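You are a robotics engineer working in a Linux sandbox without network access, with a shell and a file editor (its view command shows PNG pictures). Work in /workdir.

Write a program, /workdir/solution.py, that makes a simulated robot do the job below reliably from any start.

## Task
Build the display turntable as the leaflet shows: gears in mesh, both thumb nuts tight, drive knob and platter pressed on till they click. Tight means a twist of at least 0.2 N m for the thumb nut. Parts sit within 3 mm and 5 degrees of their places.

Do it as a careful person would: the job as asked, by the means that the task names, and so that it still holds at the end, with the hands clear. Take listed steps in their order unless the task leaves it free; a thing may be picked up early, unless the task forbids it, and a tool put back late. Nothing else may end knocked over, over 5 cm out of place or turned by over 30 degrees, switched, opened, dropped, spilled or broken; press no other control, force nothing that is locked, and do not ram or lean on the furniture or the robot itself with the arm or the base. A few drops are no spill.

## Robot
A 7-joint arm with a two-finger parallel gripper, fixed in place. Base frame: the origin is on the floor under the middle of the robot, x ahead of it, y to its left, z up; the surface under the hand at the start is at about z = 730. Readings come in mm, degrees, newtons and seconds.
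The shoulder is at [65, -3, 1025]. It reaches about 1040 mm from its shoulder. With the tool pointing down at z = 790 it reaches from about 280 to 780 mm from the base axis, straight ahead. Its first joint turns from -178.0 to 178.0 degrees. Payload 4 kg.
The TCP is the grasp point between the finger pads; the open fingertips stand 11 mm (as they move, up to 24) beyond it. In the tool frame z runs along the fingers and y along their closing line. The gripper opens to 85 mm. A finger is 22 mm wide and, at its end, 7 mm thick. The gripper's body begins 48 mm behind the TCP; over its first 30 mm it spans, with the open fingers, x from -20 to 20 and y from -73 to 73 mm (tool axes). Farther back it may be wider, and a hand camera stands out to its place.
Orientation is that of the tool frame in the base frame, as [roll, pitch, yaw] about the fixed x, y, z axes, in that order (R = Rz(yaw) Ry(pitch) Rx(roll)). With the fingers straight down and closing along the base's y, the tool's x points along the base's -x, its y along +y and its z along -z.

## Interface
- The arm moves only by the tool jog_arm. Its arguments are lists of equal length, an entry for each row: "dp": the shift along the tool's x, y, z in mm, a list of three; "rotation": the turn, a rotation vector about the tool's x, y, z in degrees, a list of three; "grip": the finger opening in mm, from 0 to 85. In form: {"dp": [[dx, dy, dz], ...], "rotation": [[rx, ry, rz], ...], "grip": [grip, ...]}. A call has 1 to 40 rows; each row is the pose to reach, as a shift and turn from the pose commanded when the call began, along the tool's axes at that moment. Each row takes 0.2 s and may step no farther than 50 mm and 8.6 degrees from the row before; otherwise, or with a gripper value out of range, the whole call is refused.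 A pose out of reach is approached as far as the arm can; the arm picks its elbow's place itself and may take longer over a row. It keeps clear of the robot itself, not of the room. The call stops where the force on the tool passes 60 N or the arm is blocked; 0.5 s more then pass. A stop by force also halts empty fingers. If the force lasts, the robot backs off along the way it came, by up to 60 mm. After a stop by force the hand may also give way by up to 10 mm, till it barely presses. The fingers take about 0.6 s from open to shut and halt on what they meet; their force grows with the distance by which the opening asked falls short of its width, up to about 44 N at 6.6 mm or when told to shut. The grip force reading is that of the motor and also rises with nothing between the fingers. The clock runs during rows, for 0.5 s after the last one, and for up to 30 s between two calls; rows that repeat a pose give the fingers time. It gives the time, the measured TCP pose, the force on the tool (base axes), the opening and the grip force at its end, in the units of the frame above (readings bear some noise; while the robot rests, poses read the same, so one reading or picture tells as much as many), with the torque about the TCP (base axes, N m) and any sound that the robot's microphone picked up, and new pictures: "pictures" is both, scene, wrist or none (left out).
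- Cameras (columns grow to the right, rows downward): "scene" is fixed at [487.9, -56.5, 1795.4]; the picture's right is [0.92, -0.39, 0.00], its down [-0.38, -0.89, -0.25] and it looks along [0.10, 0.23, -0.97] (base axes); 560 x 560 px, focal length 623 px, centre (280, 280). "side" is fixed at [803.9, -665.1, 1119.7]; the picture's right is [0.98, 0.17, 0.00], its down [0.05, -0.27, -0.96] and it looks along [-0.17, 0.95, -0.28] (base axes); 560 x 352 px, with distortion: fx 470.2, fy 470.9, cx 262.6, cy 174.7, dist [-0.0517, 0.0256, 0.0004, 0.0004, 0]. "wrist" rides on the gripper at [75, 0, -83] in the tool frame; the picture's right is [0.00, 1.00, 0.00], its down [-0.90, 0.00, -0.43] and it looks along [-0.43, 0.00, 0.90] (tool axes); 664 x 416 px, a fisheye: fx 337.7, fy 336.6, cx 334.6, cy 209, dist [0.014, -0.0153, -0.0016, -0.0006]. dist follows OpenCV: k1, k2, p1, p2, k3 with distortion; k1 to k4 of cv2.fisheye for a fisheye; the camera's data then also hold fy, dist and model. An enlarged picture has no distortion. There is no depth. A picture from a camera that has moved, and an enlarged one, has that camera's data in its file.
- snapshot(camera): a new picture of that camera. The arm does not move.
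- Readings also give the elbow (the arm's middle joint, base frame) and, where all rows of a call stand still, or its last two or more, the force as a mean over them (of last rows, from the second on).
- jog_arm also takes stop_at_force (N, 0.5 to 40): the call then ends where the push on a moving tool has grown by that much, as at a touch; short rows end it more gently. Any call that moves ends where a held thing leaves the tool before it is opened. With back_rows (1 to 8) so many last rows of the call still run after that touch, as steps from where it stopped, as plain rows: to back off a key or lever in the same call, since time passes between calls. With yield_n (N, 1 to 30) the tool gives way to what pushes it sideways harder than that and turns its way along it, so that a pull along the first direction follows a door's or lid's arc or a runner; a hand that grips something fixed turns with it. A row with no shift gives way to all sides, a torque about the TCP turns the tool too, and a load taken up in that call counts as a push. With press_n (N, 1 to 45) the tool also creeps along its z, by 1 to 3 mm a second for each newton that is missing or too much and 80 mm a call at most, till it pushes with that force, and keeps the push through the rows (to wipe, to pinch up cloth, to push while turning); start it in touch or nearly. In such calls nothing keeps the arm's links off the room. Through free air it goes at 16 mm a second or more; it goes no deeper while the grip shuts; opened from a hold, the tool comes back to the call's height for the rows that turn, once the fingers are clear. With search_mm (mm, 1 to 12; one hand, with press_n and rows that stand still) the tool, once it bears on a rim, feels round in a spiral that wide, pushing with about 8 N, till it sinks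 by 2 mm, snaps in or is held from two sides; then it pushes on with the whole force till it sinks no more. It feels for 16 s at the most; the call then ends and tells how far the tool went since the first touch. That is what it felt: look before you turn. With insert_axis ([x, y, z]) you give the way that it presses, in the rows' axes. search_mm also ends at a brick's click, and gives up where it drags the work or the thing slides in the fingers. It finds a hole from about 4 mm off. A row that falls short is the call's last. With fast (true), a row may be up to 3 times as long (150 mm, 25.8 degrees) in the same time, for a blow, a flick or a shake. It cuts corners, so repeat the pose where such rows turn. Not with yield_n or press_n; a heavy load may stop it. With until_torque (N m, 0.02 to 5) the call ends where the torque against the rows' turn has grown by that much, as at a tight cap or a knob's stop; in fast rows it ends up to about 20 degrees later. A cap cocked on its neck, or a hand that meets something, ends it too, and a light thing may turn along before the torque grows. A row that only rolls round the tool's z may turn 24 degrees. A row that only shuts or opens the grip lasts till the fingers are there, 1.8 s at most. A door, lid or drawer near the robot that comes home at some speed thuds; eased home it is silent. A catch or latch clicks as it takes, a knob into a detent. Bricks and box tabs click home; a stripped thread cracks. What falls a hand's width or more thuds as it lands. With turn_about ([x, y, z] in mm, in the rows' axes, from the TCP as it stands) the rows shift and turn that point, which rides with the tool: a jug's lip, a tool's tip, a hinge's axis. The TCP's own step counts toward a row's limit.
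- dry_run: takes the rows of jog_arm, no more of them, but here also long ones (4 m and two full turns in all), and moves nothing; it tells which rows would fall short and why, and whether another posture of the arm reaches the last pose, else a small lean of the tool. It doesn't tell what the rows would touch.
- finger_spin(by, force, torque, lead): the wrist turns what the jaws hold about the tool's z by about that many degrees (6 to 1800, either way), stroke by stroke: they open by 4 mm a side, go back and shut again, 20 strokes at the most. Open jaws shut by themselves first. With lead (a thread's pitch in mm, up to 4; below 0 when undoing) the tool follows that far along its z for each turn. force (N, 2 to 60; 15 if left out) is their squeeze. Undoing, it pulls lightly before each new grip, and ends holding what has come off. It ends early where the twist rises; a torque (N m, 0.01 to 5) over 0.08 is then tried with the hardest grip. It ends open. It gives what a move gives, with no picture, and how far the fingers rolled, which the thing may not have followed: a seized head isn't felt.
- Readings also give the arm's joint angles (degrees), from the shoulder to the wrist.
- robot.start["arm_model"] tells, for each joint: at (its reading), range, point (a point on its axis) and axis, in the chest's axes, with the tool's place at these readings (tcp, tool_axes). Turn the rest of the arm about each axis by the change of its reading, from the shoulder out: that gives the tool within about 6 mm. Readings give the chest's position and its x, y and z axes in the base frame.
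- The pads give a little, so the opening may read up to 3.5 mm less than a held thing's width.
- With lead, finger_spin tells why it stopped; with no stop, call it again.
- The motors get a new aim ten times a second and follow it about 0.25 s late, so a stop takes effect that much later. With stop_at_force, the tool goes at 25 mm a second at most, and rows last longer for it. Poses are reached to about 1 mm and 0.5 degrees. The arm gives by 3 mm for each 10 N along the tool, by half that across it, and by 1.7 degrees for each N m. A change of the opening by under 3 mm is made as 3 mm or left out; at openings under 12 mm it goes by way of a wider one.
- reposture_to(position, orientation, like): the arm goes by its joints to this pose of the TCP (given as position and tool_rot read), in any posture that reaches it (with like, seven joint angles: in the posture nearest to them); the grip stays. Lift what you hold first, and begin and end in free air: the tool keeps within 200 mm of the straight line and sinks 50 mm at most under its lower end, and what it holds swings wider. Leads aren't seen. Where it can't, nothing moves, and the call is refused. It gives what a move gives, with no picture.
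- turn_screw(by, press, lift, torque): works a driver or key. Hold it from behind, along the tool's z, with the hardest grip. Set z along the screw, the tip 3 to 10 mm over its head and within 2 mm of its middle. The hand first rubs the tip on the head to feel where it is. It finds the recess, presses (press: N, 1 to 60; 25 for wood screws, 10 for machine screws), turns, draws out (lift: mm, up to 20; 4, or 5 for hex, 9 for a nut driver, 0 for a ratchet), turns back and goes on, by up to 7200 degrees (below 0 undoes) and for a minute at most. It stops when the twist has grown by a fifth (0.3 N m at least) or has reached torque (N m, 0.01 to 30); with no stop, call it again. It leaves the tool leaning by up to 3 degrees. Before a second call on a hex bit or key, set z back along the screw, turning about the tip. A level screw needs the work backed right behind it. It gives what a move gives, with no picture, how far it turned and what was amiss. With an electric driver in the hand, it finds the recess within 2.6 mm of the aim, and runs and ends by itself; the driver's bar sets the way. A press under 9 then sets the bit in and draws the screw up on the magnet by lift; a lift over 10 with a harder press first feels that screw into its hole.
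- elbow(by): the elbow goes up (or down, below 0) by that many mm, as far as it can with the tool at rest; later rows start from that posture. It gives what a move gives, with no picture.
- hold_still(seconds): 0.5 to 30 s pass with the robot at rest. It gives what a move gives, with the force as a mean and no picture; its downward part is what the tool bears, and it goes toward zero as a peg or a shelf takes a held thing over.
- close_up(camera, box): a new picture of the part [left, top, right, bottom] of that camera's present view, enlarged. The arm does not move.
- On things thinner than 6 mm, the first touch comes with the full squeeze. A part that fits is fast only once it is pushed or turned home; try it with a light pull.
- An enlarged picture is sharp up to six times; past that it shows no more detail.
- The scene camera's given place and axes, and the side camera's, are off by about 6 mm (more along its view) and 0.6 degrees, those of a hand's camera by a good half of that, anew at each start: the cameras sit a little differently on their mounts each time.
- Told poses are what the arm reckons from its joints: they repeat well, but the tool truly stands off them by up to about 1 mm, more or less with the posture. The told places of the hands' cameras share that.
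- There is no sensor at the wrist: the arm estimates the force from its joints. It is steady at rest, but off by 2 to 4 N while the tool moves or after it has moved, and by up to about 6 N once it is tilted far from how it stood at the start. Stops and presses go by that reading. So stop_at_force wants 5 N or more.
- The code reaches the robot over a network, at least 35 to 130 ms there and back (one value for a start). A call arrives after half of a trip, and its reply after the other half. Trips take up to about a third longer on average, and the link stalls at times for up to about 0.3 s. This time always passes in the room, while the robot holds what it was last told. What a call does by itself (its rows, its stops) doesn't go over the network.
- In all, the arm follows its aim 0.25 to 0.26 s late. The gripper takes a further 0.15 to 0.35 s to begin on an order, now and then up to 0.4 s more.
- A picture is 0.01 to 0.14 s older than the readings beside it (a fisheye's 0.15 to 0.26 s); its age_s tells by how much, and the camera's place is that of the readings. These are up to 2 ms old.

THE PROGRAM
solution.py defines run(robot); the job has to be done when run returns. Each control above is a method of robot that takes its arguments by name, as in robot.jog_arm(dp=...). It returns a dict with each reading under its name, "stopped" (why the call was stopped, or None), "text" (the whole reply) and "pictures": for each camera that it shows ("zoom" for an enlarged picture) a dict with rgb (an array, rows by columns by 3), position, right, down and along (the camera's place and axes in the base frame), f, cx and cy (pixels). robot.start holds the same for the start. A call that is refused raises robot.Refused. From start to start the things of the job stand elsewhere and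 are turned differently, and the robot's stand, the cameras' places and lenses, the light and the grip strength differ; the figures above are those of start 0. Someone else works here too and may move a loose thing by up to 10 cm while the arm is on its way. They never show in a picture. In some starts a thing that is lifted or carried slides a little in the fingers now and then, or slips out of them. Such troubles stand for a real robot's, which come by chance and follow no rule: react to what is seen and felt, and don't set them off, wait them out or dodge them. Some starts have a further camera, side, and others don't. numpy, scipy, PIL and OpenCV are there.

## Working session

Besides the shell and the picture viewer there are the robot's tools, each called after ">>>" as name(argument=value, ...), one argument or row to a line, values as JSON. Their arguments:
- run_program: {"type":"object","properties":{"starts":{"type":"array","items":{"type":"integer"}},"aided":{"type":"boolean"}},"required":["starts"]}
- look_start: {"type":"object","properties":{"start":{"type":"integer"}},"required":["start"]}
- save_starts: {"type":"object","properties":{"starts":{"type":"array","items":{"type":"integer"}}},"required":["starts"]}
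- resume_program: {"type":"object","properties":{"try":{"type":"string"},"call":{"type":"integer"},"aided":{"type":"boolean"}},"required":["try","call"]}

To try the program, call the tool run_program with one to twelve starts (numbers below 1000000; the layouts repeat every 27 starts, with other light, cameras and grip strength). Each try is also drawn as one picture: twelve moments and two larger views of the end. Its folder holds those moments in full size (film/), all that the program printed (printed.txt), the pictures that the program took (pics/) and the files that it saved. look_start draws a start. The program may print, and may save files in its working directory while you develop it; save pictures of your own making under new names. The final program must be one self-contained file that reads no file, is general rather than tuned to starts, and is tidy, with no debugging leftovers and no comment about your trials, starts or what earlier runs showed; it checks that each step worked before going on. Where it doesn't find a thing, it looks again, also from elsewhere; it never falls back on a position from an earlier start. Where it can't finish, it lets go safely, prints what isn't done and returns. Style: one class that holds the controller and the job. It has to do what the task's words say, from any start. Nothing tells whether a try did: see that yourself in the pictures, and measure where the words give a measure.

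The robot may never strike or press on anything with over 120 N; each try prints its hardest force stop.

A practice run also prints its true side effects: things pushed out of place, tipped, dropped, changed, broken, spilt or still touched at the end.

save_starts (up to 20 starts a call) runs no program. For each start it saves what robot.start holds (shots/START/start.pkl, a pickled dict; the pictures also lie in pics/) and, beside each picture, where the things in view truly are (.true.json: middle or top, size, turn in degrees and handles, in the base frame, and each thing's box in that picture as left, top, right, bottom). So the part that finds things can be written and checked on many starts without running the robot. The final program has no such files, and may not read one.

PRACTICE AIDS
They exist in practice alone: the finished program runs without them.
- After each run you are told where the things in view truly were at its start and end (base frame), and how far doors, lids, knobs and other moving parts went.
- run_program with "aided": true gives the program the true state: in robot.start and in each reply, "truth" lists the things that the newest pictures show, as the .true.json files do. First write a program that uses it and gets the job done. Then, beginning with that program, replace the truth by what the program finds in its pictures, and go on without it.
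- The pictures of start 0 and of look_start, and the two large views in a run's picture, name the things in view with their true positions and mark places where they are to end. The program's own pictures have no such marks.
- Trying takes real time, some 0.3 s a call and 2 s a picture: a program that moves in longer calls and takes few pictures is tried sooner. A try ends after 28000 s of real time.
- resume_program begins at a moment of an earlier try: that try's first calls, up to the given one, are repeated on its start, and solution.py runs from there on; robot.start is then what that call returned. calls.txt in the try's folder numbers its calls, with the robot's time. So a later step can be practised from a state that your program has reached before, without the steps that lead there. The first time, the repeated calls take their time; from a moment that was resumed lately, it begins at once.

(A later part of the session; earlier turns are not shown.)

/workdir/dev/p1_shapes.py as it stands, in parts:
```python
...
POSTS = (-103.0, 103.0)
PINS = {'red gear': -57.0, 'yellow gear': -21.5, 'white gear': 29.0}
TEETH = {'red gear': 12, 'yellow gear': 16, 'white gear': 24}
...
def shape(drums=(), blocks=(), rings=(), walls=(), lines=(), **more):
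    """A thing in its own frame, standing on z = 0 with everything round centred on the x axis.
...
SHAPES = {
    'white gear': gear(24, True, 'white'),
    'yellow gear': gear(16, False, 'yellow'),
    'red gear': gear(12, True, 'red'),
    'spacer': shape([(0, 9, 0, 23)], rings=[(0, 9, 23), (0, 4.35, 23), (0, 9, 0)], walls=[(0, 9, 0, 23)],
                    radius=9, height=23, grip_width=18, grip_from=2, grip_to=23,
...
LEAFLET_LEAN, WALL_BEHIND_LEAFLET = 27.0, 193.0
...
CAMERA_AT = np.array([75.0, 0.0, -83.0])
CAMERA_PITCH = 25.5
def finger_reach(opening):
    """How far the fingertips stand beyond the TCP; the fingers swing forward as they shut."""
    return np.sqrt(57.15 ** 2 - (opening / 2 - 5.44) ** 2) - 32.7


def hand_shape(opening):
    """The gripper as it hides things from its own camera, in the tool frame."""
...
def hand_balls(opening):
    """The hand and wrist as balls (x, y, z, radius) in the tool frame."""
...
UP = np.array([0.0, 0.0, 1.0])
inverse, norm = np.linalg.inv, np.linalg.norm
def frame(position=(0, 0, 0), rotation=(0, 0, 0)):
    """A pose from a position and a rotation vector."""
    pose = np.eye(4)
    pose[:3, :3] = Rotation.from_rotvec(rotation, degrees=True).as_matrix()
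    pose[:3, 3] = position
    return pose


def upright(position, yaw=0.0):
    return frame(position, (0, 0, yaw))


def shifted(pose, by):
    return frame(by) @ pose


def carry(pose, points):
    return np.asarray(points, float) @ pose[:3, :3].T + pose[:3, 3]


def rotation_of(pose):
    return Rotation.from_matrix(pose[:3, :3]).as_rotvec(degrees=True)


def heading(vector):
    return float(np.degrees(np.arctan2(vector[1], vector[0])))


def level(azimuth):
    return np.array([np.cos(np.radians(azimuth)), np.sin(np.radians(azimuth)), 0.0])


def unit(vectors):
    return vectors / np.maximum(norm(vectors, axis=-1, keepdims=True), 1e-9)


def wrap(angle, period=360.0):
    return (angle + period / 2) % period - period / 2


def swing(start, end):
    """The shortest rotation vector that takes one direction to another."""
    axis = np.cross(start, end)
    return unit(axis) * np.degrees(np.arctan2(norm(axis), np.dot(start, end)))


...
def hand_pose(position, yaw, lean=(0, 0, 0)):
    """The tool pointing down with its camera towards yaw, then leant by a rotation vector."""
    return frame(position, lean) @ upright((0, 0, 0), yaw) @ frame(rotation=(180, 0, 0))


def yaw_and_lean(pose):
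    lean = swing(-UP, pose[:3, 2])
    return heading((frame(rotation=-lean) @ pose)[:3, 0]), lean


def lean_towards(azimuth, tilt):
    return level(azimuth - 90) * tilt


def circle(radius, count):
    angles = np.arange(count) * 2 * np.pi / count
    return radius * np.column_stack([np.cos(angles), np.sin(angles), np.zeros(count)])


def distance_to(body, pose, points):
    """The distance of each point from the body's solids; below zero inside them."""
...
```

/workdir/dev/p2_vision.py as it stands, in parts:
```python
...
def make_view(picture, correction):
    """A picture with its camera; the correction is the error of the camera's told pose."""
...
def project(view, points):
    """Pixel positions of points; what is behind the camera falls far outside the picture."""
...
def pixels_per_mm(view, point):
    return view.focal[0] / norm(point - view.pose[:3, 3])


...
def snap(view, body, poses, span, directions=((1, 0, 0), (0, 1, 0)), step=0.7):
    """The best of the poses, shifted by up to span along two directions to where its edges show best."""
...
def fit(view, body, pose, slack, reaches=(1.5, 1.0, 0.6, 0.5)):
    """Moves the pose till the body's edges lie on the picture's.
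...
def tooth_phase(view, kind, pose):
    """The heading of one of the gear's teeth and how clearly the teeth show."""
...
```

```bash
cd /workdir; cat > dev/p4_robot.py <<'EOF'
# ---------------------------------------------------------------- the robot and the job

FLY_HEIGHT = 78.0


class TurntableBuilder:
    """Drives the robot, keeps track of where things are and builds the turntable."""

    def __init__(self, robot):
        self.robot = robot
        self.read(robot.start)
        self.aim = self.tool.copy()
        self.grip = 85.0
        self.lenses = dict(robot.start['pictures'])
        self.corrections = {'wrist': np.eye(4), 'scene': np.eye(4)}
        model = robot.start['arm_model']
        shoulder, elbow, wrist = (np.array(model['point'][i]) for i in (1, 3, 5))
        self.shoulder = np.array([*model['point'][0][:2], shoulder[2]]) + robot.start['chest position']
        self.arm_length = norm(elbow - shoulder) + norm(wrist - elbow)
        self.hand_length = norm(wrist - model['tcp'])
        self.mat_z = 732.0
        self.base = self.leaflet = self.held = None
        self.loose = []
        self.fitted = []

    # ------------------------------------------------------------ moving

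    def read(self, reply):
        self.reply = reply
        self.tool = frame(reply['position'])
        self.tool[:3, :3] = Rotation.from_euler('xyz', reply['tool_rot'], degrees=True).as_matrix()
        return reply

    def jog(self, poses, grip=None, **options):
        """Runs the tool through the poses, a row each; tells whether it got through unstopped."""
        self.grip = self.grip if grip is None else float(np.clip(grip, 0, 85))
        for first in range(0, len(poses), 40):
            rows = [inverse(self.aim) @ pose for pose in poses[first:first + 40]]
            reply = self.read(self.robot.jog_arm(
                dp=[row[:3, 3].tolist() for row in rows], rotation=[rotation_of(row).tolist() for row in rows],
                grip=[self.grip] * len(rows), **options))
            self.aim = self.aim @ rows[-1]
            if reply['stopped'] or 'out of reach' in reply['text'] or 'press_n' in options:
                self.aim = self.tool.copy()
                if reply['stopped'] or 'press_n' not in options:
                    return False
        return True

    def bearing(self, point):
        return heading(point - self.shoulder)

    def roll_of(self, pose):
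        """The hand's yaw against the arm's plane, which is about the last joint's angle."""
        return wrap(yaw_and_lean(pose)[0] - self.bearing(pose[:3, 3]))

    def path(self, start, goals, step=35.0, turn=7.0):
        """Poses along straight legs, turning the hand the way round that its last joint allows."""
        joints = self.reply['joint angles']
        roll = joints[6] + joints[4] * np.cos(np.radians(joints[5]))
        roll += wrap(self.roll_of(start) - roll)
        state = np.r_[start[:3, 3], self.bearing(start[:3, 3]) + roll, yaw_and_lean(start)[1]]
        poses = []
        for goal in goals:
            end = np.r_[goal[:3, 3], self.bearing(goal[:3, 3]) + self.roll_of(goal), yaw_and_lean(goal)[1]]
            change = end - state
            count = int(np.ceil(max(norm(change[:3]) / step, (abs(change[3]) + norm(change[4:])) / turn, 0.5)))
            for share in np.arange(1, count + 1) / count:
                between = state + change * share
                poses.append(hand_pose(between[:3], between[3], between[4:]))
            state = end
        return poses

    def line_to(self, goal, step=20.0, rest=2, **options):
        return self.jog(self.path(self.aim, [goal], step) + [goal] * rest, **options)

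    def resync(self):
        """At rest in free air, takes the measured pose for the commanded one if the two disagree."""
        error = inverse(self.aim) @ self.tool
        if norm(error[:3, 3]) > 0.7 or norm(rotation_of(error)) > 0.4:
            self.aim = self.tool.copy()

    def set_grip(self, opening):
        self.jog([self.aim] * 3, grip=opening)

    def reachable(self, pose, spare=8.0):
        wrist = carry(pose, (0, 0, -self.hand_length))
        return 300 < norm(wrist - self.shoulder) < self.arm_length - spare and abs(self.roll_of(pose)) < 155

    def obstacles(self, but=None):
        """The shapes and poses of everything on the bench."""
        found = [(SHAPES[thing.kind], thing.pose) for thing in self.loose if thing is not but]
        if self.base is not None:
            found.append((SHAPES['base'], self.base))
            found += [(SHAPES[kind], self.base @ seat) for kind, seat in self.fitted]
        return found

    def clearance(self, poses, opening, but=None, cargo=True):
        """The least gap between the hand at these poses and the things, the leaflet and the wall."""
        balls = hand_balls(opening)
        if cargo and self.held is not None:
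            balls = np.vstack([balls, self.cargo_balls()])
        points = np.vstack([carry(pose, balls[:, :3]) for pose in poses])
        radii = np.tile(balls[:, 3], len(poses))
        gaps = [distance_to(body, pose, points) - radii for body, pose in self.obstacles(but)]
        gaps.append(np.where(radii > 8, points[:, 2] - radii - self.mat_z, np.inf))
        if self.leaflet is not None:
            wrists = np.array([carry(pose, (0, 0, -self.hand_length)) for pose in poses])
            forearm = [wrists + unit(self.shoulder - wrists) * (1, 1, 0) * along for along in (70, 140, 210)]
            points, radii = np.vstack([points, *forearm]), np.r_[radii, np.full(3 * len(poses), 50.0)]
            in_sheet = carry(inverse(self.leaflet), points)
            behind = (points - self.leaflet[:3, 3]) @ level(heading(self.leaflet[:3, 1]))
            stand = np.max([np.abs(in_sheet[:, 0]) - 180, -in_sheet[:, 1], points[:, 2] - self.mat_z - 260], axis=0)
            gaps += [gap - radii - 4 for gap in (distance_to(SHAPES['leaflet'], self.leaflet, points), stand,
                                                 WALL_BEHIND_LEAFLET - behind)]
        return min(gap.min() for gap in gaps)

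    def cargo_balls(self):
        """The underside of the held part as balls in the tool frame."""
        if self.held.kind == 'bridge bar':
            points = [(x, y, 4) for x in np.linspace(-114, 114, 15) for y in (-12, 12)]
        else:
            points = circle(SHAPES[self.held.kind].radius - 4, 12) + UP * 4
        return np.column_stack([carry(self.held.pose, points), np.full(len(points), 4.0)])

    def aloft(self, pose):
        """The pose, raised if need be so that hand and cargo pass over all that stands on the bench."""
        balls = hand_balls(self.grip)
        if self.held is not None:
            balls = np.vstack([balls, self.cargo_balls()])
        lowest = (carry(pose, balls[:, :3])[:, 2] - balls[:, 3]).min()
        return shifted(pose, UP * max(0.0, self.mat_z + FLY_HEIGHT - lowest))

    def travel(self, goal, grip=None):
        """Takes the hand up, across by a free route and down to the goal; tells whether it arrived."""
        opening = max(self.reply['opening'], self.grip if grip is None else grip)
        start, end = self.aloft(self.aim), self.aloft(goal)
        best = None
        for back, up in ((0, 0), (0, 40), (60, 0), (60, 40), (120, 20), (180, 40), (240, 60)):
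            away = -level(heading(self.leaflet[:3, 1]) if self.leaflet is not None else self.bearing(goal[:3, 3]))
            detours = [[shifted(pose, away * back * share + UP * up) for pose, share in zip((start, end), shares)]
                       for shares in ((0, 1), (1, 0), (1, 1))]
            for detour in detours if back else detours[:1]:
                across = self.path(start, detour + [end] if back or up else [end])
                merit = min(self.clearance(across, opening), 14) - 0.01 * (back + up)
                merit -= 30 * any(norm(carry(pose, (0, 0, -self.hand_length)) - self.shoulder) > self.arm_length - 3
                                  for pose in across)
                if best is None or merit > best[0]:
                    best = merit, across
            if best[0] > 11:
                break
        if best[0] < 0:
            raise RuntimeError('there is no free way for the hand')
        rise = self.path(self.aim, [start], 20) if start[2, 3] > self.aim[2, 3] + 0.1 else []
        sink = self.path(end, [goal], 20) if end[2, 3] > goal[2, 3] + 0.1 else []
        arrived = self.jog(rise + best[1] + sink + [goal] * 3, grip)
        self.resync()
        return arrived

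    # ------------------------------------------------------------ looking

    def wrist_pose(self, tool):
        """Where the wrist camera is with the tool at this pose."""
        return tool @ frame(CAMERA_AT, (0, -CAMERA_PITCH, 0)) @ upright((0, 0, 0), 90)

    def screens(self, but=None):
        found = self.obstacles(but) + [(hand_shape(self.reply['opening']), self.tool)]
        if self.leaflet is not None:
            found.append((SHAPES['leaflet'], self.leaflet))
        if self.held is not None and but is not self.held:
            found.append((SHAPES[self.held.kind], self.tool @ self.held.pose))
        return found

    def close_up(self, point, radius, camera='wrist', but=None):
        """An enlarged view of what lies within the radius of the point."""
        wide = make_view(self.lenses[camera], self.corrections[camera])
        if camera == 'wrist':
            wide.pose = self.wrist_pose(self.tool) @ self.corrections[camera]
        size = np.array(wide.rgb.shape[1::-1])
        half = max(radius * pixels_per_mm(wide, point), size[0] / 12)
        centre = np.clip(project(wide, point), 20, size - 20)
        box = np.r_[np.maximum(centre - half, 0), np.minimum(centre + half, size)]
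        picture = self.robot.close_up(camera=camera, box=[int(edge) for edge in box])['pictures']['zoom']
        view = make_view(picture, self.corrections[camera])
        view.screens = self.screens(but)
        return view

    def viewpoint(self, point, distance, yaw, lean=(0, 0, 0)):
        """The tool pose from which the wrist camera sees the point ahead of the fingers."""
        pose = hand_pose((0, 0, 0), yaw, lean)
        sight = np.array([-np.sin(np.radians(12)), 0, np.cos(np.radians(12))])
        return shifted(pose, point - carry(pose, CAMERA_AT + sight * distance))

    def facing(self):
        """The heading square to the base that points away from the robot."""
        bearing = self.bearing(self.base[:3, 3])
        return bearing + wrap(heading(self.base[:3, 1]) - bearing, 180)

    def calibrate(self):
        """Measures the wrist camera's error and the base's pose from views of the base."""
        sightings = []
        for turn, tilt, distance in ((0, 0, 240), (0, 0, 310), (100, 0, 230), (100, 28, 220),
                                     (0, 30, 240), (-100, 28, 220), (-100, 0, 230)):
            middle, facing = carry(self.base, UP * 20), self.facing()
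            options = [self.viewpoint(middle - level(facing) * back, distance, facing + turn + twist,
                                      lean_towards(self.bearing(middle), tilt))
                       for back in (0, 25, 50, 75, 100) for twist in (0, -20, 20)]
            options = [pose for pose in options if self.reachable(pose) and self.clearance([pose], 85) > 25]
            if not options or not self.travel(options[0], 85):
                continue
            view = self.close_up(middle, 140)
            view.screens = view.screens[-2:]
            yaws = (0,) if sightings else (0, -1, 1, -2, 2, -3, 3)
            pose = snap(view, SHAPES['base'], [self.base @ upright((0, 0, 0), yaw) for yaw in yaws],
                        15 if sightings else 40, step=1.0)
            seen = fit(view, SHAPES['base'], pose, (5, 5, 10, 0.3, 0.3, 1), (4, 3, 2, 1.5, 1, 0.6, 0.5))
            self.note('calibration view', turn, tilt, seen)
            if seen.support > 0.75:
                self.base = upright(seen.pose[:3, 3], heading(seen.pose[:3, 0]))
                sightings.append((view, seen))
        if len(sightings) < 4:
            return False
        self.corrections['wrist'], self.base, error = solve_camera(sightings, self.base)
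        self.mat_z = self.base[2, 3]
        self.note('calibrated', self.corrections['wrist'], self.base, error)
        return error < 0.35

    def measure_base(self, x=0.0, radius=140.0):
        """Finds the base anew in a close-up about the point x on its axis; gives that view."""
        view = self.close_up(carry(self.base, (x, 0, 25)), radius)
        around = len(self.loose), len(self.loose) + 1 + len(self.fitted)
        for span in (3, 25):
            pose = snap(view_without(view, *around), SHAPES['base'], [self.base], span)
            view.screens[around[0]:around[1]] = [(SHAPES['base'], pose)] + [
                (SHAPES[kind], pose @ seat) for kind, seat in self.fitted]
            seen = fit(view, SHAPES['base'], pose, (3, 3, 0, 0, 0, 1))
            self.note('base', seen)
            if seen.support > 0.7:
                self.base = seen.pose
                return view
        raise RuntimeError('the base is not where it was')

    def measure_held(self):
        """Finds how the part sits in the fingers; gives the view, or None if it isn't seen there."""
        body = SHAPES[self.held.kind]
        pose = self.tool @ self.held.pose
        long = self.held.kind == 'bridge bar'
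        view = self.close_up(carry(pose, UP * body.height / 2) + long * 35 * self.tool[:3, 0],
                             85 if long else body.radius + body.height / 3 + 10, but=self.held)
        view.screens = [(hand_shape(body.grip_width), self.tool)]
        pose = snap(view, body, [pose], 3, self.tool[:3, :2].T, step=0.4)
        seen = fit(view, body, pose, (2, 2, 1.5, 2, 2, 1 if long else 0))
        self.note('held', self.held.kind, seen, inverse(self.tool) @ seen.pose, self.held.pose)
        if seen.support < 0.5:
            return None
        self.held.pose = inverse(self.tool) @ seen.pose
        return view

    # ------------------------------------------------------------ picking up

    def grasp_pose(self, kind, pose, yaw, tilt=0.0):
        """The tool pose that holds the part by its band, leaning towards yaw by tilt."""
        body = SHAPES[kind]
        lean = frame(rotation=swing(UP, pose[:3, 2]))
        tool = lean @ hand_pose((0, 0, 0), yaw, lean_towards(yaw, tilt))
        tip, gap = finger_reach(body.grip_width), body.grip_width / 2
        corners = carry(tool, [(x, y, tip) for x in (-11, 11) for y in (-gap - 8, gap + 8)])
        anchor = carry(tool, (-min(7.0, tilt / 4), 0, tip))
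        height = body.grip_from + 1.8 + ((anchor - corners) @ pose[:3, 2]).max()
        tool[:3, 3] = carry(pose, UP * height) - anchor
        return shifted(tool, UP * max(0.0, self.mat_z + 1.5 - (corners[:, 2] + tool[2, 3]).min()))

    def plan_grasp(self, thing, keep=None):
        """The best free grasp: upright if there is one, else leaning as little as it can."""
        bearing = self.bearing(thing.pose[:3, 3])
        if thing.kind == 'bridge bar':
            yaws = [heading(thing.pose[:3, 0]) + half for half in (0, 180)]
            options = [(yaw, 0) for yaw in yaws]
        else:
            options = [(bearing + turn, 0) for turn in range(-135, 136, 15)]
            options += [(bearing + turn, tilt) for tilt in range(8, 73, 4) for turn in range(-60, 61, 15)]
        best = None
        for yaw, tilt in options if keep is None else [(keep.yaw, keep.tilt)]:
            cost = (tilt + 25 * (tilt > 0)) / 6 + abs(wrap(yaw - bearing)) / 60
            if best is not None and cost > best.cost:
                continue
            grasp = self.grasp_pose(thing.kind, thing.pose, yaw, tilt)
            above = shifted(grasp, UP * (80 - tilt / 3) - grasp[:3, 2] * tilt * 0.7)
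            if not (self.reachable(grasp) and self.reachable(above)):
                continue
            for spare in (16, 9):
                opening = SHAPES[thing.kind].grip_width + spare
                gap = self.clearance([grasp, shifted(grasp, UP * 25), above], opening, but=thing)
                total = cost + 0.3 * max(0, 16 - gap) + 2 * max(0, 6 - gap) + (16 - spare) / 5
                if gap > 1.5 and (best is None or total < best.cost):
                    best = SimpleNamespace(cost=total, yaw=yaw, tilt=tilt, grasp=grasp, above=above,
                                           opening=opening, gap=gap)
        return best

    def measure_loose(self, thing):
        """Measures a part from above, close by; tells whether it is about where it was thought to be."""
        body = SHAPES[thing.kind]
        view = self.close_up(carry(thing.pose, UP * body.height / 2), body.radius + body.height / 3 + 22, but=thing)
        long = thing.kind == 'bridge bar'
        poses = [thing.pose @ upright((0, 0, 0), yaw) for yaw in ((0, -1, 1, -2, 2) if long else (0,))]
        seen = fit(view, body, snap(view, body, poses, 18), (3, 3, 1, 3, 3, 1 if long else 0), (3, 2, 1.5, 1, 0.6, 0.5))
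        self.note('loose', thing.kind, seen)
        if seen.support < 0.55:
            return False
        thing.pose = seen.pose
        return True

    def pick(self, thing):
        """Picks the part up; gives the grasp."""
        plan = self.plan_grasp(thing)
        if plan is None:
            raise RuntimeError(f'there is no free grasp on the {thing.kind}')
        self.note('plan', thing.kind, plan.yaw, plan.tilt, plan.gap, plan.opening)
        self.travel(plan.above, plan.opening)
        if not self.measure_loose(thing):
            raise RuntimeError(f'the {thing.kind} is not where it was')
        if thing.kind == 'bridge bar':
            plan.yaw += wrap(heading(thing.pose[:3, 0]) - plan.yaw, 180)
        plan = self.plan_grasp(thing, keep=plan)
        self.line_to(shifted(plan.grasp, UP * 30), rest=0)
        if not self.line_to(plan.grasp, step=4, stop_at_force=8):
            raise RuntimeError(f'the fingers met something beside the {thing.kind}')
        self.set_grip(0)
        self.held = SimpleNamespace(kind=thing.kind, pose=inverse(self.tool) @ thing.pose)
        self.held.pose[1, 3] = 0
        self.loose.remove(thing)
        self.jog(self.path(self.aim, [shifted(plan.grasp, UP * 25)], 8) + self.path(
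            shifted(plan.grasp, UP * 25), [plan.above], 20))
        return plan


def view_without(view, first, last):
    other = SimpleNamespace(**vars(view))
    other.screens = view.screens[:first] + view.screens[last:]
    return other


def solve_camera(sightings, base):
    """The camera correction and the level base pose that explain all sightings, and the error left."""
    def misses(unknown):
        correction = frame(unknown[:3], unknown[3:6])
        pose = shifted(base @ upright((0, 0, 0), unknown[9]), unknown[6:9])
        errors = []
        for view, seen in sightings:
            moved = view.told @ correction @ inverse(view.pose)
            miss = ((carry(pose, seen.local) - carry(moved, seen.found)) * seen.across).sum(1)
            errors.append(miss * np.sqrt(seen.weight))
        return errors

    prior = 0.3 / np.array([4, 4, 8, 0.4, 0.4, 0.4])
    unknown = np.zeros(10)
    for softness in (5.0, 0.3):
        unknown = least_squares(lambda u: np.concatenate(misses(u) + [u[:6] * prior]), unknown,
                                loss='soft_l1', f_scale=softness).x
    error = max(np.median(np.abs(miss[seen.weight > 0.5])) for miss, (_, seen) in zip(misses(unknown), sightings))
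    return frame(unknown[:3], unknown[3:6]), shifted(base @ upright((0, 0, 0), unknown[9]), unknown[6:9]), error


EOF
cat > dev/devhook.py <<'EOF'


import pickle as _pk
def _fmt(x):
    if isinstance(x, SimpleNamespace) and hasattr(x, 'support'):
        return f'<{_fmt(x.pose)} sup {x.support:.2f} n {x.count}>'
    if isinstance(x, np.ndarray) and x.shape == (4, 4):
        z = x[:3, 2] * np.sign(x[2, 2])
        return f'({x[0,3]:.2f} {x[1,3]:.2f} {x[2,3]:.2f} | yaw {heading(x[:3,0]):.2f} tip {np.degrees(z[0]):.2f} {np.degrees(z[1]):.2f})'
    if isinstance(x, (float, np.floating)): return f'{x:.2f}'
    if isinstance(x, np.ndarray): return str(np.round(x, 2).tolist())
    return str(x)
_STD = ('clock','position','tool_rot','force','torque','opening','grasp_force','joint angles','elbow','chest position','chest axes','mean force',"joints allow a turn about the tool's z of",'stops so far')
class _Spy:
    def __init__(s, robot):
        s._r = robot; s.start = robot.start; s.Refused = robot.Refused; s.n = 0; s.truth = robot.start.get('truth')
    def __getattr__(s, name):
        def call(**kw):
            r = getattr(s._r, name)(**kw); s.n += 1
            if r.get('truth'): s.truth = r['truth']
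            if 'position' in r:
                extra = [l for l in r['text'].split('\n') if l.split(':')[0] not in _STD]
                opt = {k: (len(v) if k == 'dp' else v[-1] if k == 'grip' else v) for k, v in kw.items() if k != 'rotation'}
                print(f"  #{s.n} {name} {' '.join(f'{k}={_fmt(v)}' for k, v in opt.items())} -> {r['position']} F{r['force']} Tz{r['torque'][2]} w{r['opening']} q{np.round(r['joint angles']).astype(int).tolist()} t{r['clock']}", r['stopped'] or '', extra or '')
            return r
        return call
def _note(self, *a): print(f'[{self.robot.n}]', *[_fmt(x) for x in a])
TurntableBuilder.note = _note
def _from_truth(self):
    T = self.robot.snapshot(camera='scene')['truth'] + self.robot.start['truth']
    seen = set(); self.loose = []
    for o in T:
        key = (o['name'], tuple(o['centre']))
        if key in seen or 'yaw' not in o: continue
        seen.add(key); c = o['centre']
        if o['name'] == 'turntable base': self.base = upright((c[0], c[1], 732), o['yaw'])
        elif o['name'] == 'leaflet': self.leaflet = upright((c[0], c[1], 732), o['yaw']) @ frame((0, -96.5, 0), (-27, 0, 0))
        elif o['name'] in SHAPES: self.loose.append(SimpleNamespace(kind=o['name'], pose=upright((c[0], c[1], 732), o['yaw'])))
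TurntableBuilder.from_truth = _from_truth
EOF
cat > dev/e5.py <<'EOF'
def run(robot):
    b = TurntableBuilder(_Spy(robot)); b.from_truth()
    if b.leaflet is None: b.leaflet = upright((738,448,732), -45) @ frame((0, -96.5, 0), (-27, 0, 0))
    b.calibrate()
    def place(kind, x, mouth, seat, yaw=None):
        thing = [t for t in b.loose if t.kind == kind][0]
        try: b.pick(thing)
        except RuntimeError as e:
            print(e); b.from_truth(); b.loose=[t for t in b.loose if distance_to(SHAPES['base'], b.base, t.pose[None,:3,3])[0]>5]; b.base[2,3]=b.mat_z
            thing = [t for t in b.loose if t.kind == kind][0]; b.pick(thing)
        yaw = b.facing()
        def tool_for(z, yaw, dx=0):
            t = hand_pose((0,0,0), yaw); t = frame(rotation=swing((t @ b.held.pose)[:3,2], UP)) @ t
            return shifted(t, carry(b.base, (x,0,z)) - (t @ b.held.pose)[:3,3] - level(yaw)*dx)
        if kind == 'bridge bar':
            def tool_for(z, yaw, dx=0): return shifted(b.base @ frame((0,0,z)), -level(b.facing())*dx) @ inverse(b.held.pose)
        b.travel(tool_for(80, yaw, 55))
        v = b.measure_held(); v2 = b.measure_base(0, 140)
        if kind in ('yellow gear','red gear'):
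            mate = 'white gear' if kind == 'yellow gear' else 'yellow gear'
            pm, c1 = tooth_phase(v2, mate, b.base @ frame((PINS[mate],0,14)))
            ph, c2 = tooth_phase(v, kind, b.tool @ b.held.pose)
            line = heading(b.base[:3,0])
            want = line + 180/TEETH[kind] - (pm - line - 180) * TEETH[mate]/TEETH[kind]
            d = wrap(want - ph, 360/TEETH[kind]); b.note('phase', pm, c1, ph, c2, d); yaw += d
        b.line_to(tool_for(max(mouth+4,62), yaw), rest=0)
        b.line_to(tool_for(mouth+4, yaw), step=10, rest=3)
        b.note('hover', inverse(b.base) @ b.tool @ b.held.pose)
        b.line_to(tool_for(seat-1.5, yaw), step=1.5, rest=1, stop_at_force=8)
        b.note('down', inverse(b.base) @ b.tool @ b.held.pose)
        return seat
    def release(kind, x, seat):
        b.set_grip(SHAPES[kind].grip_width+9); b.held=None; b.fitted.append((kind, frame((x,0,seat))))
        b.line_to(shifted(b.aim, UP*70), step=15)
    for kind in ('white gear','yellow gear','red gear'):
        place(kind, PINS[kind], 30, 14); release(kind, PINS[kind], 14)
    for x in POSTS:
        place('spacer', x, 57, 12); release('spacer', x, 12)
    place('bridge bar', 0, 58, 35); release('bridge bar', 0, 35)
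    place('thumb nut', POSTS[0], 57, 51)
    for k in range(2):
        b.read(b.robot.finger_spin(by=1800, torque=0.35, lead=1.25)); b.aim=b.tool.copy()
        b.note('spun', inverse(b.base) @ b.tool @ b.held.pose); print(b.reply['text'])
    release('thumb nut', POSTS[0], 44)
    b.measure_base()
EOF
cat dev/p1_shapes.py dev/p2_vision.py dev/p4_robot.py dev/devhook.py dev/e5.py > solution.py; python3 -c "import solution"
```

```text
(no output)
```

>>> run_program(
  starts=[0],
  aided=true,
)

```text
start 0: the program ran to its end; ended at 346 s after 116 calls; force stops 0; side effects: none; picture: runs/008_start0/film.png
truly, at the start (base frame, mm): turntable base middle [647.0, 270.0, 760.0], turned 150.0 degrees; red gear middle [456.0, 512.0, 754.0], turned 70.0 degrees; yellow gear middle [363.0, 398.0, 742.0], turned -141.0 degrees; white gear middle [487.0, 425.0, 754.0], turned -141.0 degrees; bridge bar middle [527.0, 237.0, 736.0], turned -45.0 degrees; spacer middle [290.0, 426.0, 743.0], turned -159.0 degrees; spacer middle [447.0, 372.0, 743.0], turned 82.0 degrees; model mount middle [721.0, 92.0, 765.0], turned 86.0 degrees; thumb nut middle [414.0, 263.0, 738.0], turned 11.0 degrees; thumb nut middle [641.0, 88.0, 738.0], turned -140.0 degrees; drive knob middle [779.0, 5.0, 742.0], turned -111.0 degrees; platter middle [887.0, 126.0, 743.0], turned 170.0 degrees; yellow lead middle [227.0, 587.0, 732.0]; yellow plug middle [328.0, 660.0, 736.0], turned -45.0 degrees; yellow plug middle [299.0, 688.0, 736.0], turned -45.0 degrees; blue lead middle [152.0, 661.0, 732.0]
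truly, at the end (base frame, mm): turntable base middle [647.0, 270.0, 760.0], turned 150.0 degrees; red gear middle [696.0, 242.0, 768.0], turned 81.0 degrees; yellow gear middle [665.0, 260.0, 756.0], turned -145.0 degrees; white gear middle [622.0, 285.0, 768.0], turned -126.0 degrees; bridge bar middle [647.0, 271.0, 771.0], turned 150.0 degrees; spacer middle [736.0, 218.0, 755.0], turned -161.0 degrees; spacer middle [558.0, 323.0, 755.0], turned 96.0 degrees; model mount middle [721.0, 92.0, 765.0], turned 86.0 degrees; thumb nut middle [736.0, 218.0, 784.0], turned 17.0 degrees; thumb nut middle [641.0, 88.0, 738.0], turned -140.0 degrees; drive knob middle [779.0, 5.0, 742.0], turned -111.0 degrees; platter middle [887.0, 126.0, 743.0], turned 170.0 degrees; leaflet middle [738.0, 448.0, 865.0], turned -45.0 degrees
z-0.01 w24.0 q[24, 62, 28, 44, -25, 78, 56] t202.2  
[107] held thumb nut <(708.61 172.63 812.20 | yaw 34.21 tip 0.13 0.43) sup 0.76 n 88> (-0.07 0.01 26.00 | yaw 25.70 tip -0.44 0.50) (-0.63 0.00 26.06 | yaw 25.69 tip -0.09 0.22)
[108] base <(645.44 270.27 732.16 | yaw 149.98 tip 0.00 0.00) sup 0.81 n 137>
  #109 jog_arm dp=3 grip=0.00 -> [734.8, 218.7, 820.3] F[-0.3, -0.6, -0.7] Tz-0.01 w24.0 q[23, 71, 27, 26, -26, 85, 49] t203.6  
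  #110 jog_arm dp=4 grip=0.00 -> [735.0, 219.0, 819.0] F[-0.4, 0.0, -0.6] Tz0.07 w24.0 q[23, 71, 27, 26, -26, 85, 49] t204.9  
[110] hover (-102.98 -0.57 60.85 | yaw -115.78 tip -0.00 0.06)
  #111 jog_arm dp=9 grip=0.00 stop_at_force=8 -> [735.4, 217.9, 809.6] F[0.8, -3.7, 3.1] Tz0.12 w24.0 q[23, 72, 27, 27, -26, 84, 49] t207.3  
[111] down (-103.92 0.23 51.45 | yaw -115.78 tip 0.10 -0.04)
  #112 finger_spin by=1800 torque=0.35 lead=1.25 -> [736.1, 218.7, 805.7] F[0.8, -3.6, -0.4] Tz-0.01 w36.7 q[22, 71, 23, 29, -22, 82, -162] t270.2  ['fingers rolled: 930.0', 'strokes: 6']
[112] spun (-104.35 -1.07 47.55 | yaw 34.12 tip -0.17 1.30)
clock: 270.2
position: [736.1, 218.7, 805.7]
tool_rot: [179.7, 0.6, -150.2]
force: [0.8, -3.6, -0.4]
mean force: [0.72, -3.63, -0.44]
torque: [0.55, 0.28, -0.01]
opening: 36.7
grasp_force: 0.0
joint angles: [22.5, 71.0, 22.9, 28.7, -22.3, 81.9, -161.7]
elbow: [431.0, 147.0, 1159.1]
chest position: [-0.1, 0.2, 1024.8]
chest axes: [[1.0, 0.0, 0.0], [0.0, 1.0, 0.0], [0.0, 0.0, 1.0]]
fingers rolled: 930.0
strokes: 6
  #113 finger_spin by=1800 torque=0.35 lead=1.25 -> [735.6, 218.4, 801.6] F[-0.3, -2.2, -0.7] Tz0.01 w35.5 q[22, 71, 21, 30, -20, 81, -153] t342.3  ['fingers rolled: 890.0', 'strokes: 6']
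[113] spun (-104.27 -0.37 43.45 | yaw 44.02 tip 0.20 0.82)
clock: 342.3
position: [735.6, 218.4, 801.6]
tool_rot: [-179.6, 0.4, -140.3]
force: [-0.3, -2.2, -0.7]
mean force: [-0.37, -2.18, -0.76]
torque: [0.35, -0.05, 0.01]
opening: 35.5
grasp_force: 0.1
joint angles: [22.4, 70.9, 20.6, 29.5, -19.5, 80.8, -152.6]
elbow: [429.9, 146.0, 1161.0]
chest position: [-0.1, 0.2, 1024.8]
chest axes: [[1.0, 0.0, 0.0], [0.0, 1.0, 0.0], [0.0, 0.0, 1.0]]
fingers rolled: 890.0
strokes: 6
  #114 jog_arm dp=3 grip=35.00 -> [735.5, 218.4, 801.5] F[-0.4, -2.1, -0.7] Tz0.02 w35.5 q[22, 71, 21, 30, -20, 81, -153] t343.4  
  #115 jog_arm dp=7 grip=35.00 -> [735.5, 218.2, 872.2] F[-0.6, -1.7, 0.5] Tz0.03 w35.5 q[21, 69, 21, 21, -19, 91, -154] t345.5  
[116] base <(646.14 270.36 732.16 | yaw 150.00 tip 0.00 0.00) sup 0.91 n 121>
```

```bash
cd /workdir && ls -la . dev runs
```

```text
.:
total 76
drwxr-xr-x  7 agent agent  4096 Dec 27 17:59 .
drwxr-xr-x 22 root  root   4096 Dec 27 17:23 ..
drwxr-xr-x  2 agent agent  4096 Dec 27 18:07 dev
drwxr-xr-x  2 agent agent  4096 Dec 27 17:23 pics
drwxr-xr-x  9 agent agent  4096 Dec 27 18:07 runs
drwxr-xr-x 22 agent agent  4096 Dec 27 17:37 shots
-rw-r--r--  1 agent agent 44474 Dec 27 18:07 solution.py
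drwxr-xr-x  3 agent agent  4096 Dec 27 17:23 start0

dev:
total 108
drwxr-xr-x 2 agent agent  4096 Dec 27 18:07 .
drwxr-xr-x 7 agent agent  4096 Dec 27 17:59 ..
-rw-r--r-- 1 agent agent  3417 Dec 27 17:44 common.py
-rw-r--r-- 1 agent agent  2397 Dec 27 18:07 devhook.py
-rw-r--r-- 1 agent agent   798 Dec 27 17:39 e1.py
-rw-r--r-- 1 agent agent   950 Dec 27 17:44 e2.py
-rw-r--r-- 1 agent agent  1226 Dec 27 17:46 e3.py
-rw-r--r-- 1 agent agent   804 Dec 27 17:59 e4.py
-rw-r--r-- 1 agent agent  2689 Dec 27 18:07 e5.py
-rw-r--r-- 1 agent agent  1442 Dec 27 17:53 fitbase.py
-rw-r--r-- 1 agent agent  1235 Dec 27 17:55 fitbase2.py
-rw-r--r-- 1 agent agent  3693 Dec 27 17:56 fitparts.py
-rw-r--r-- 1 agent agent  4802 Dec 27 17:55 geo.py
-rw-r--r-- 1 agent agent   642 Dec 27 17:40 mont.py
-rw-r--r-- 1 agent agent 10253 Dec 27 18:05 p1_shapes.py
-rw-r--r-- 1 agent agent  9647 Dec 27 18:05 p2_vision.py
-rw-r--r-- 1 agent agent 19488 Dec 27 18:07 p4_robot.py
-rw-r--r-- 1 agent agent  1199 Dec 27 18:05 t1.py

runs:
total 36
drwxr-xr-x 9 agent agent 4096 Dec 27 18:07 .
drwxr-xr-x 7 agent agent 4096 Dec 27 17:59 ..
drwxr-xr-x 4 agent agent 4096 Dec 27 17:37 002_start0
drwxr-xr-x 4 agent agent 4096 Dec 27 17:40 003_start0
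drwxr-xr-x 4 agent agent 4096 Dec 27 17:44 004_start0
drwxr-xr-x 4 agent agent 4096 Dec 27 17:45 005_start0
drwxr-xr-x 4 agent agent 4096 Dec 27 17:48 006_start0
drwxr-xr-x 4 agent agent 4096 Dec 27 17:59 007_start0
drwxr-xr-x 4 agent agent 4096 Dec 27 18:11 008_start0
```

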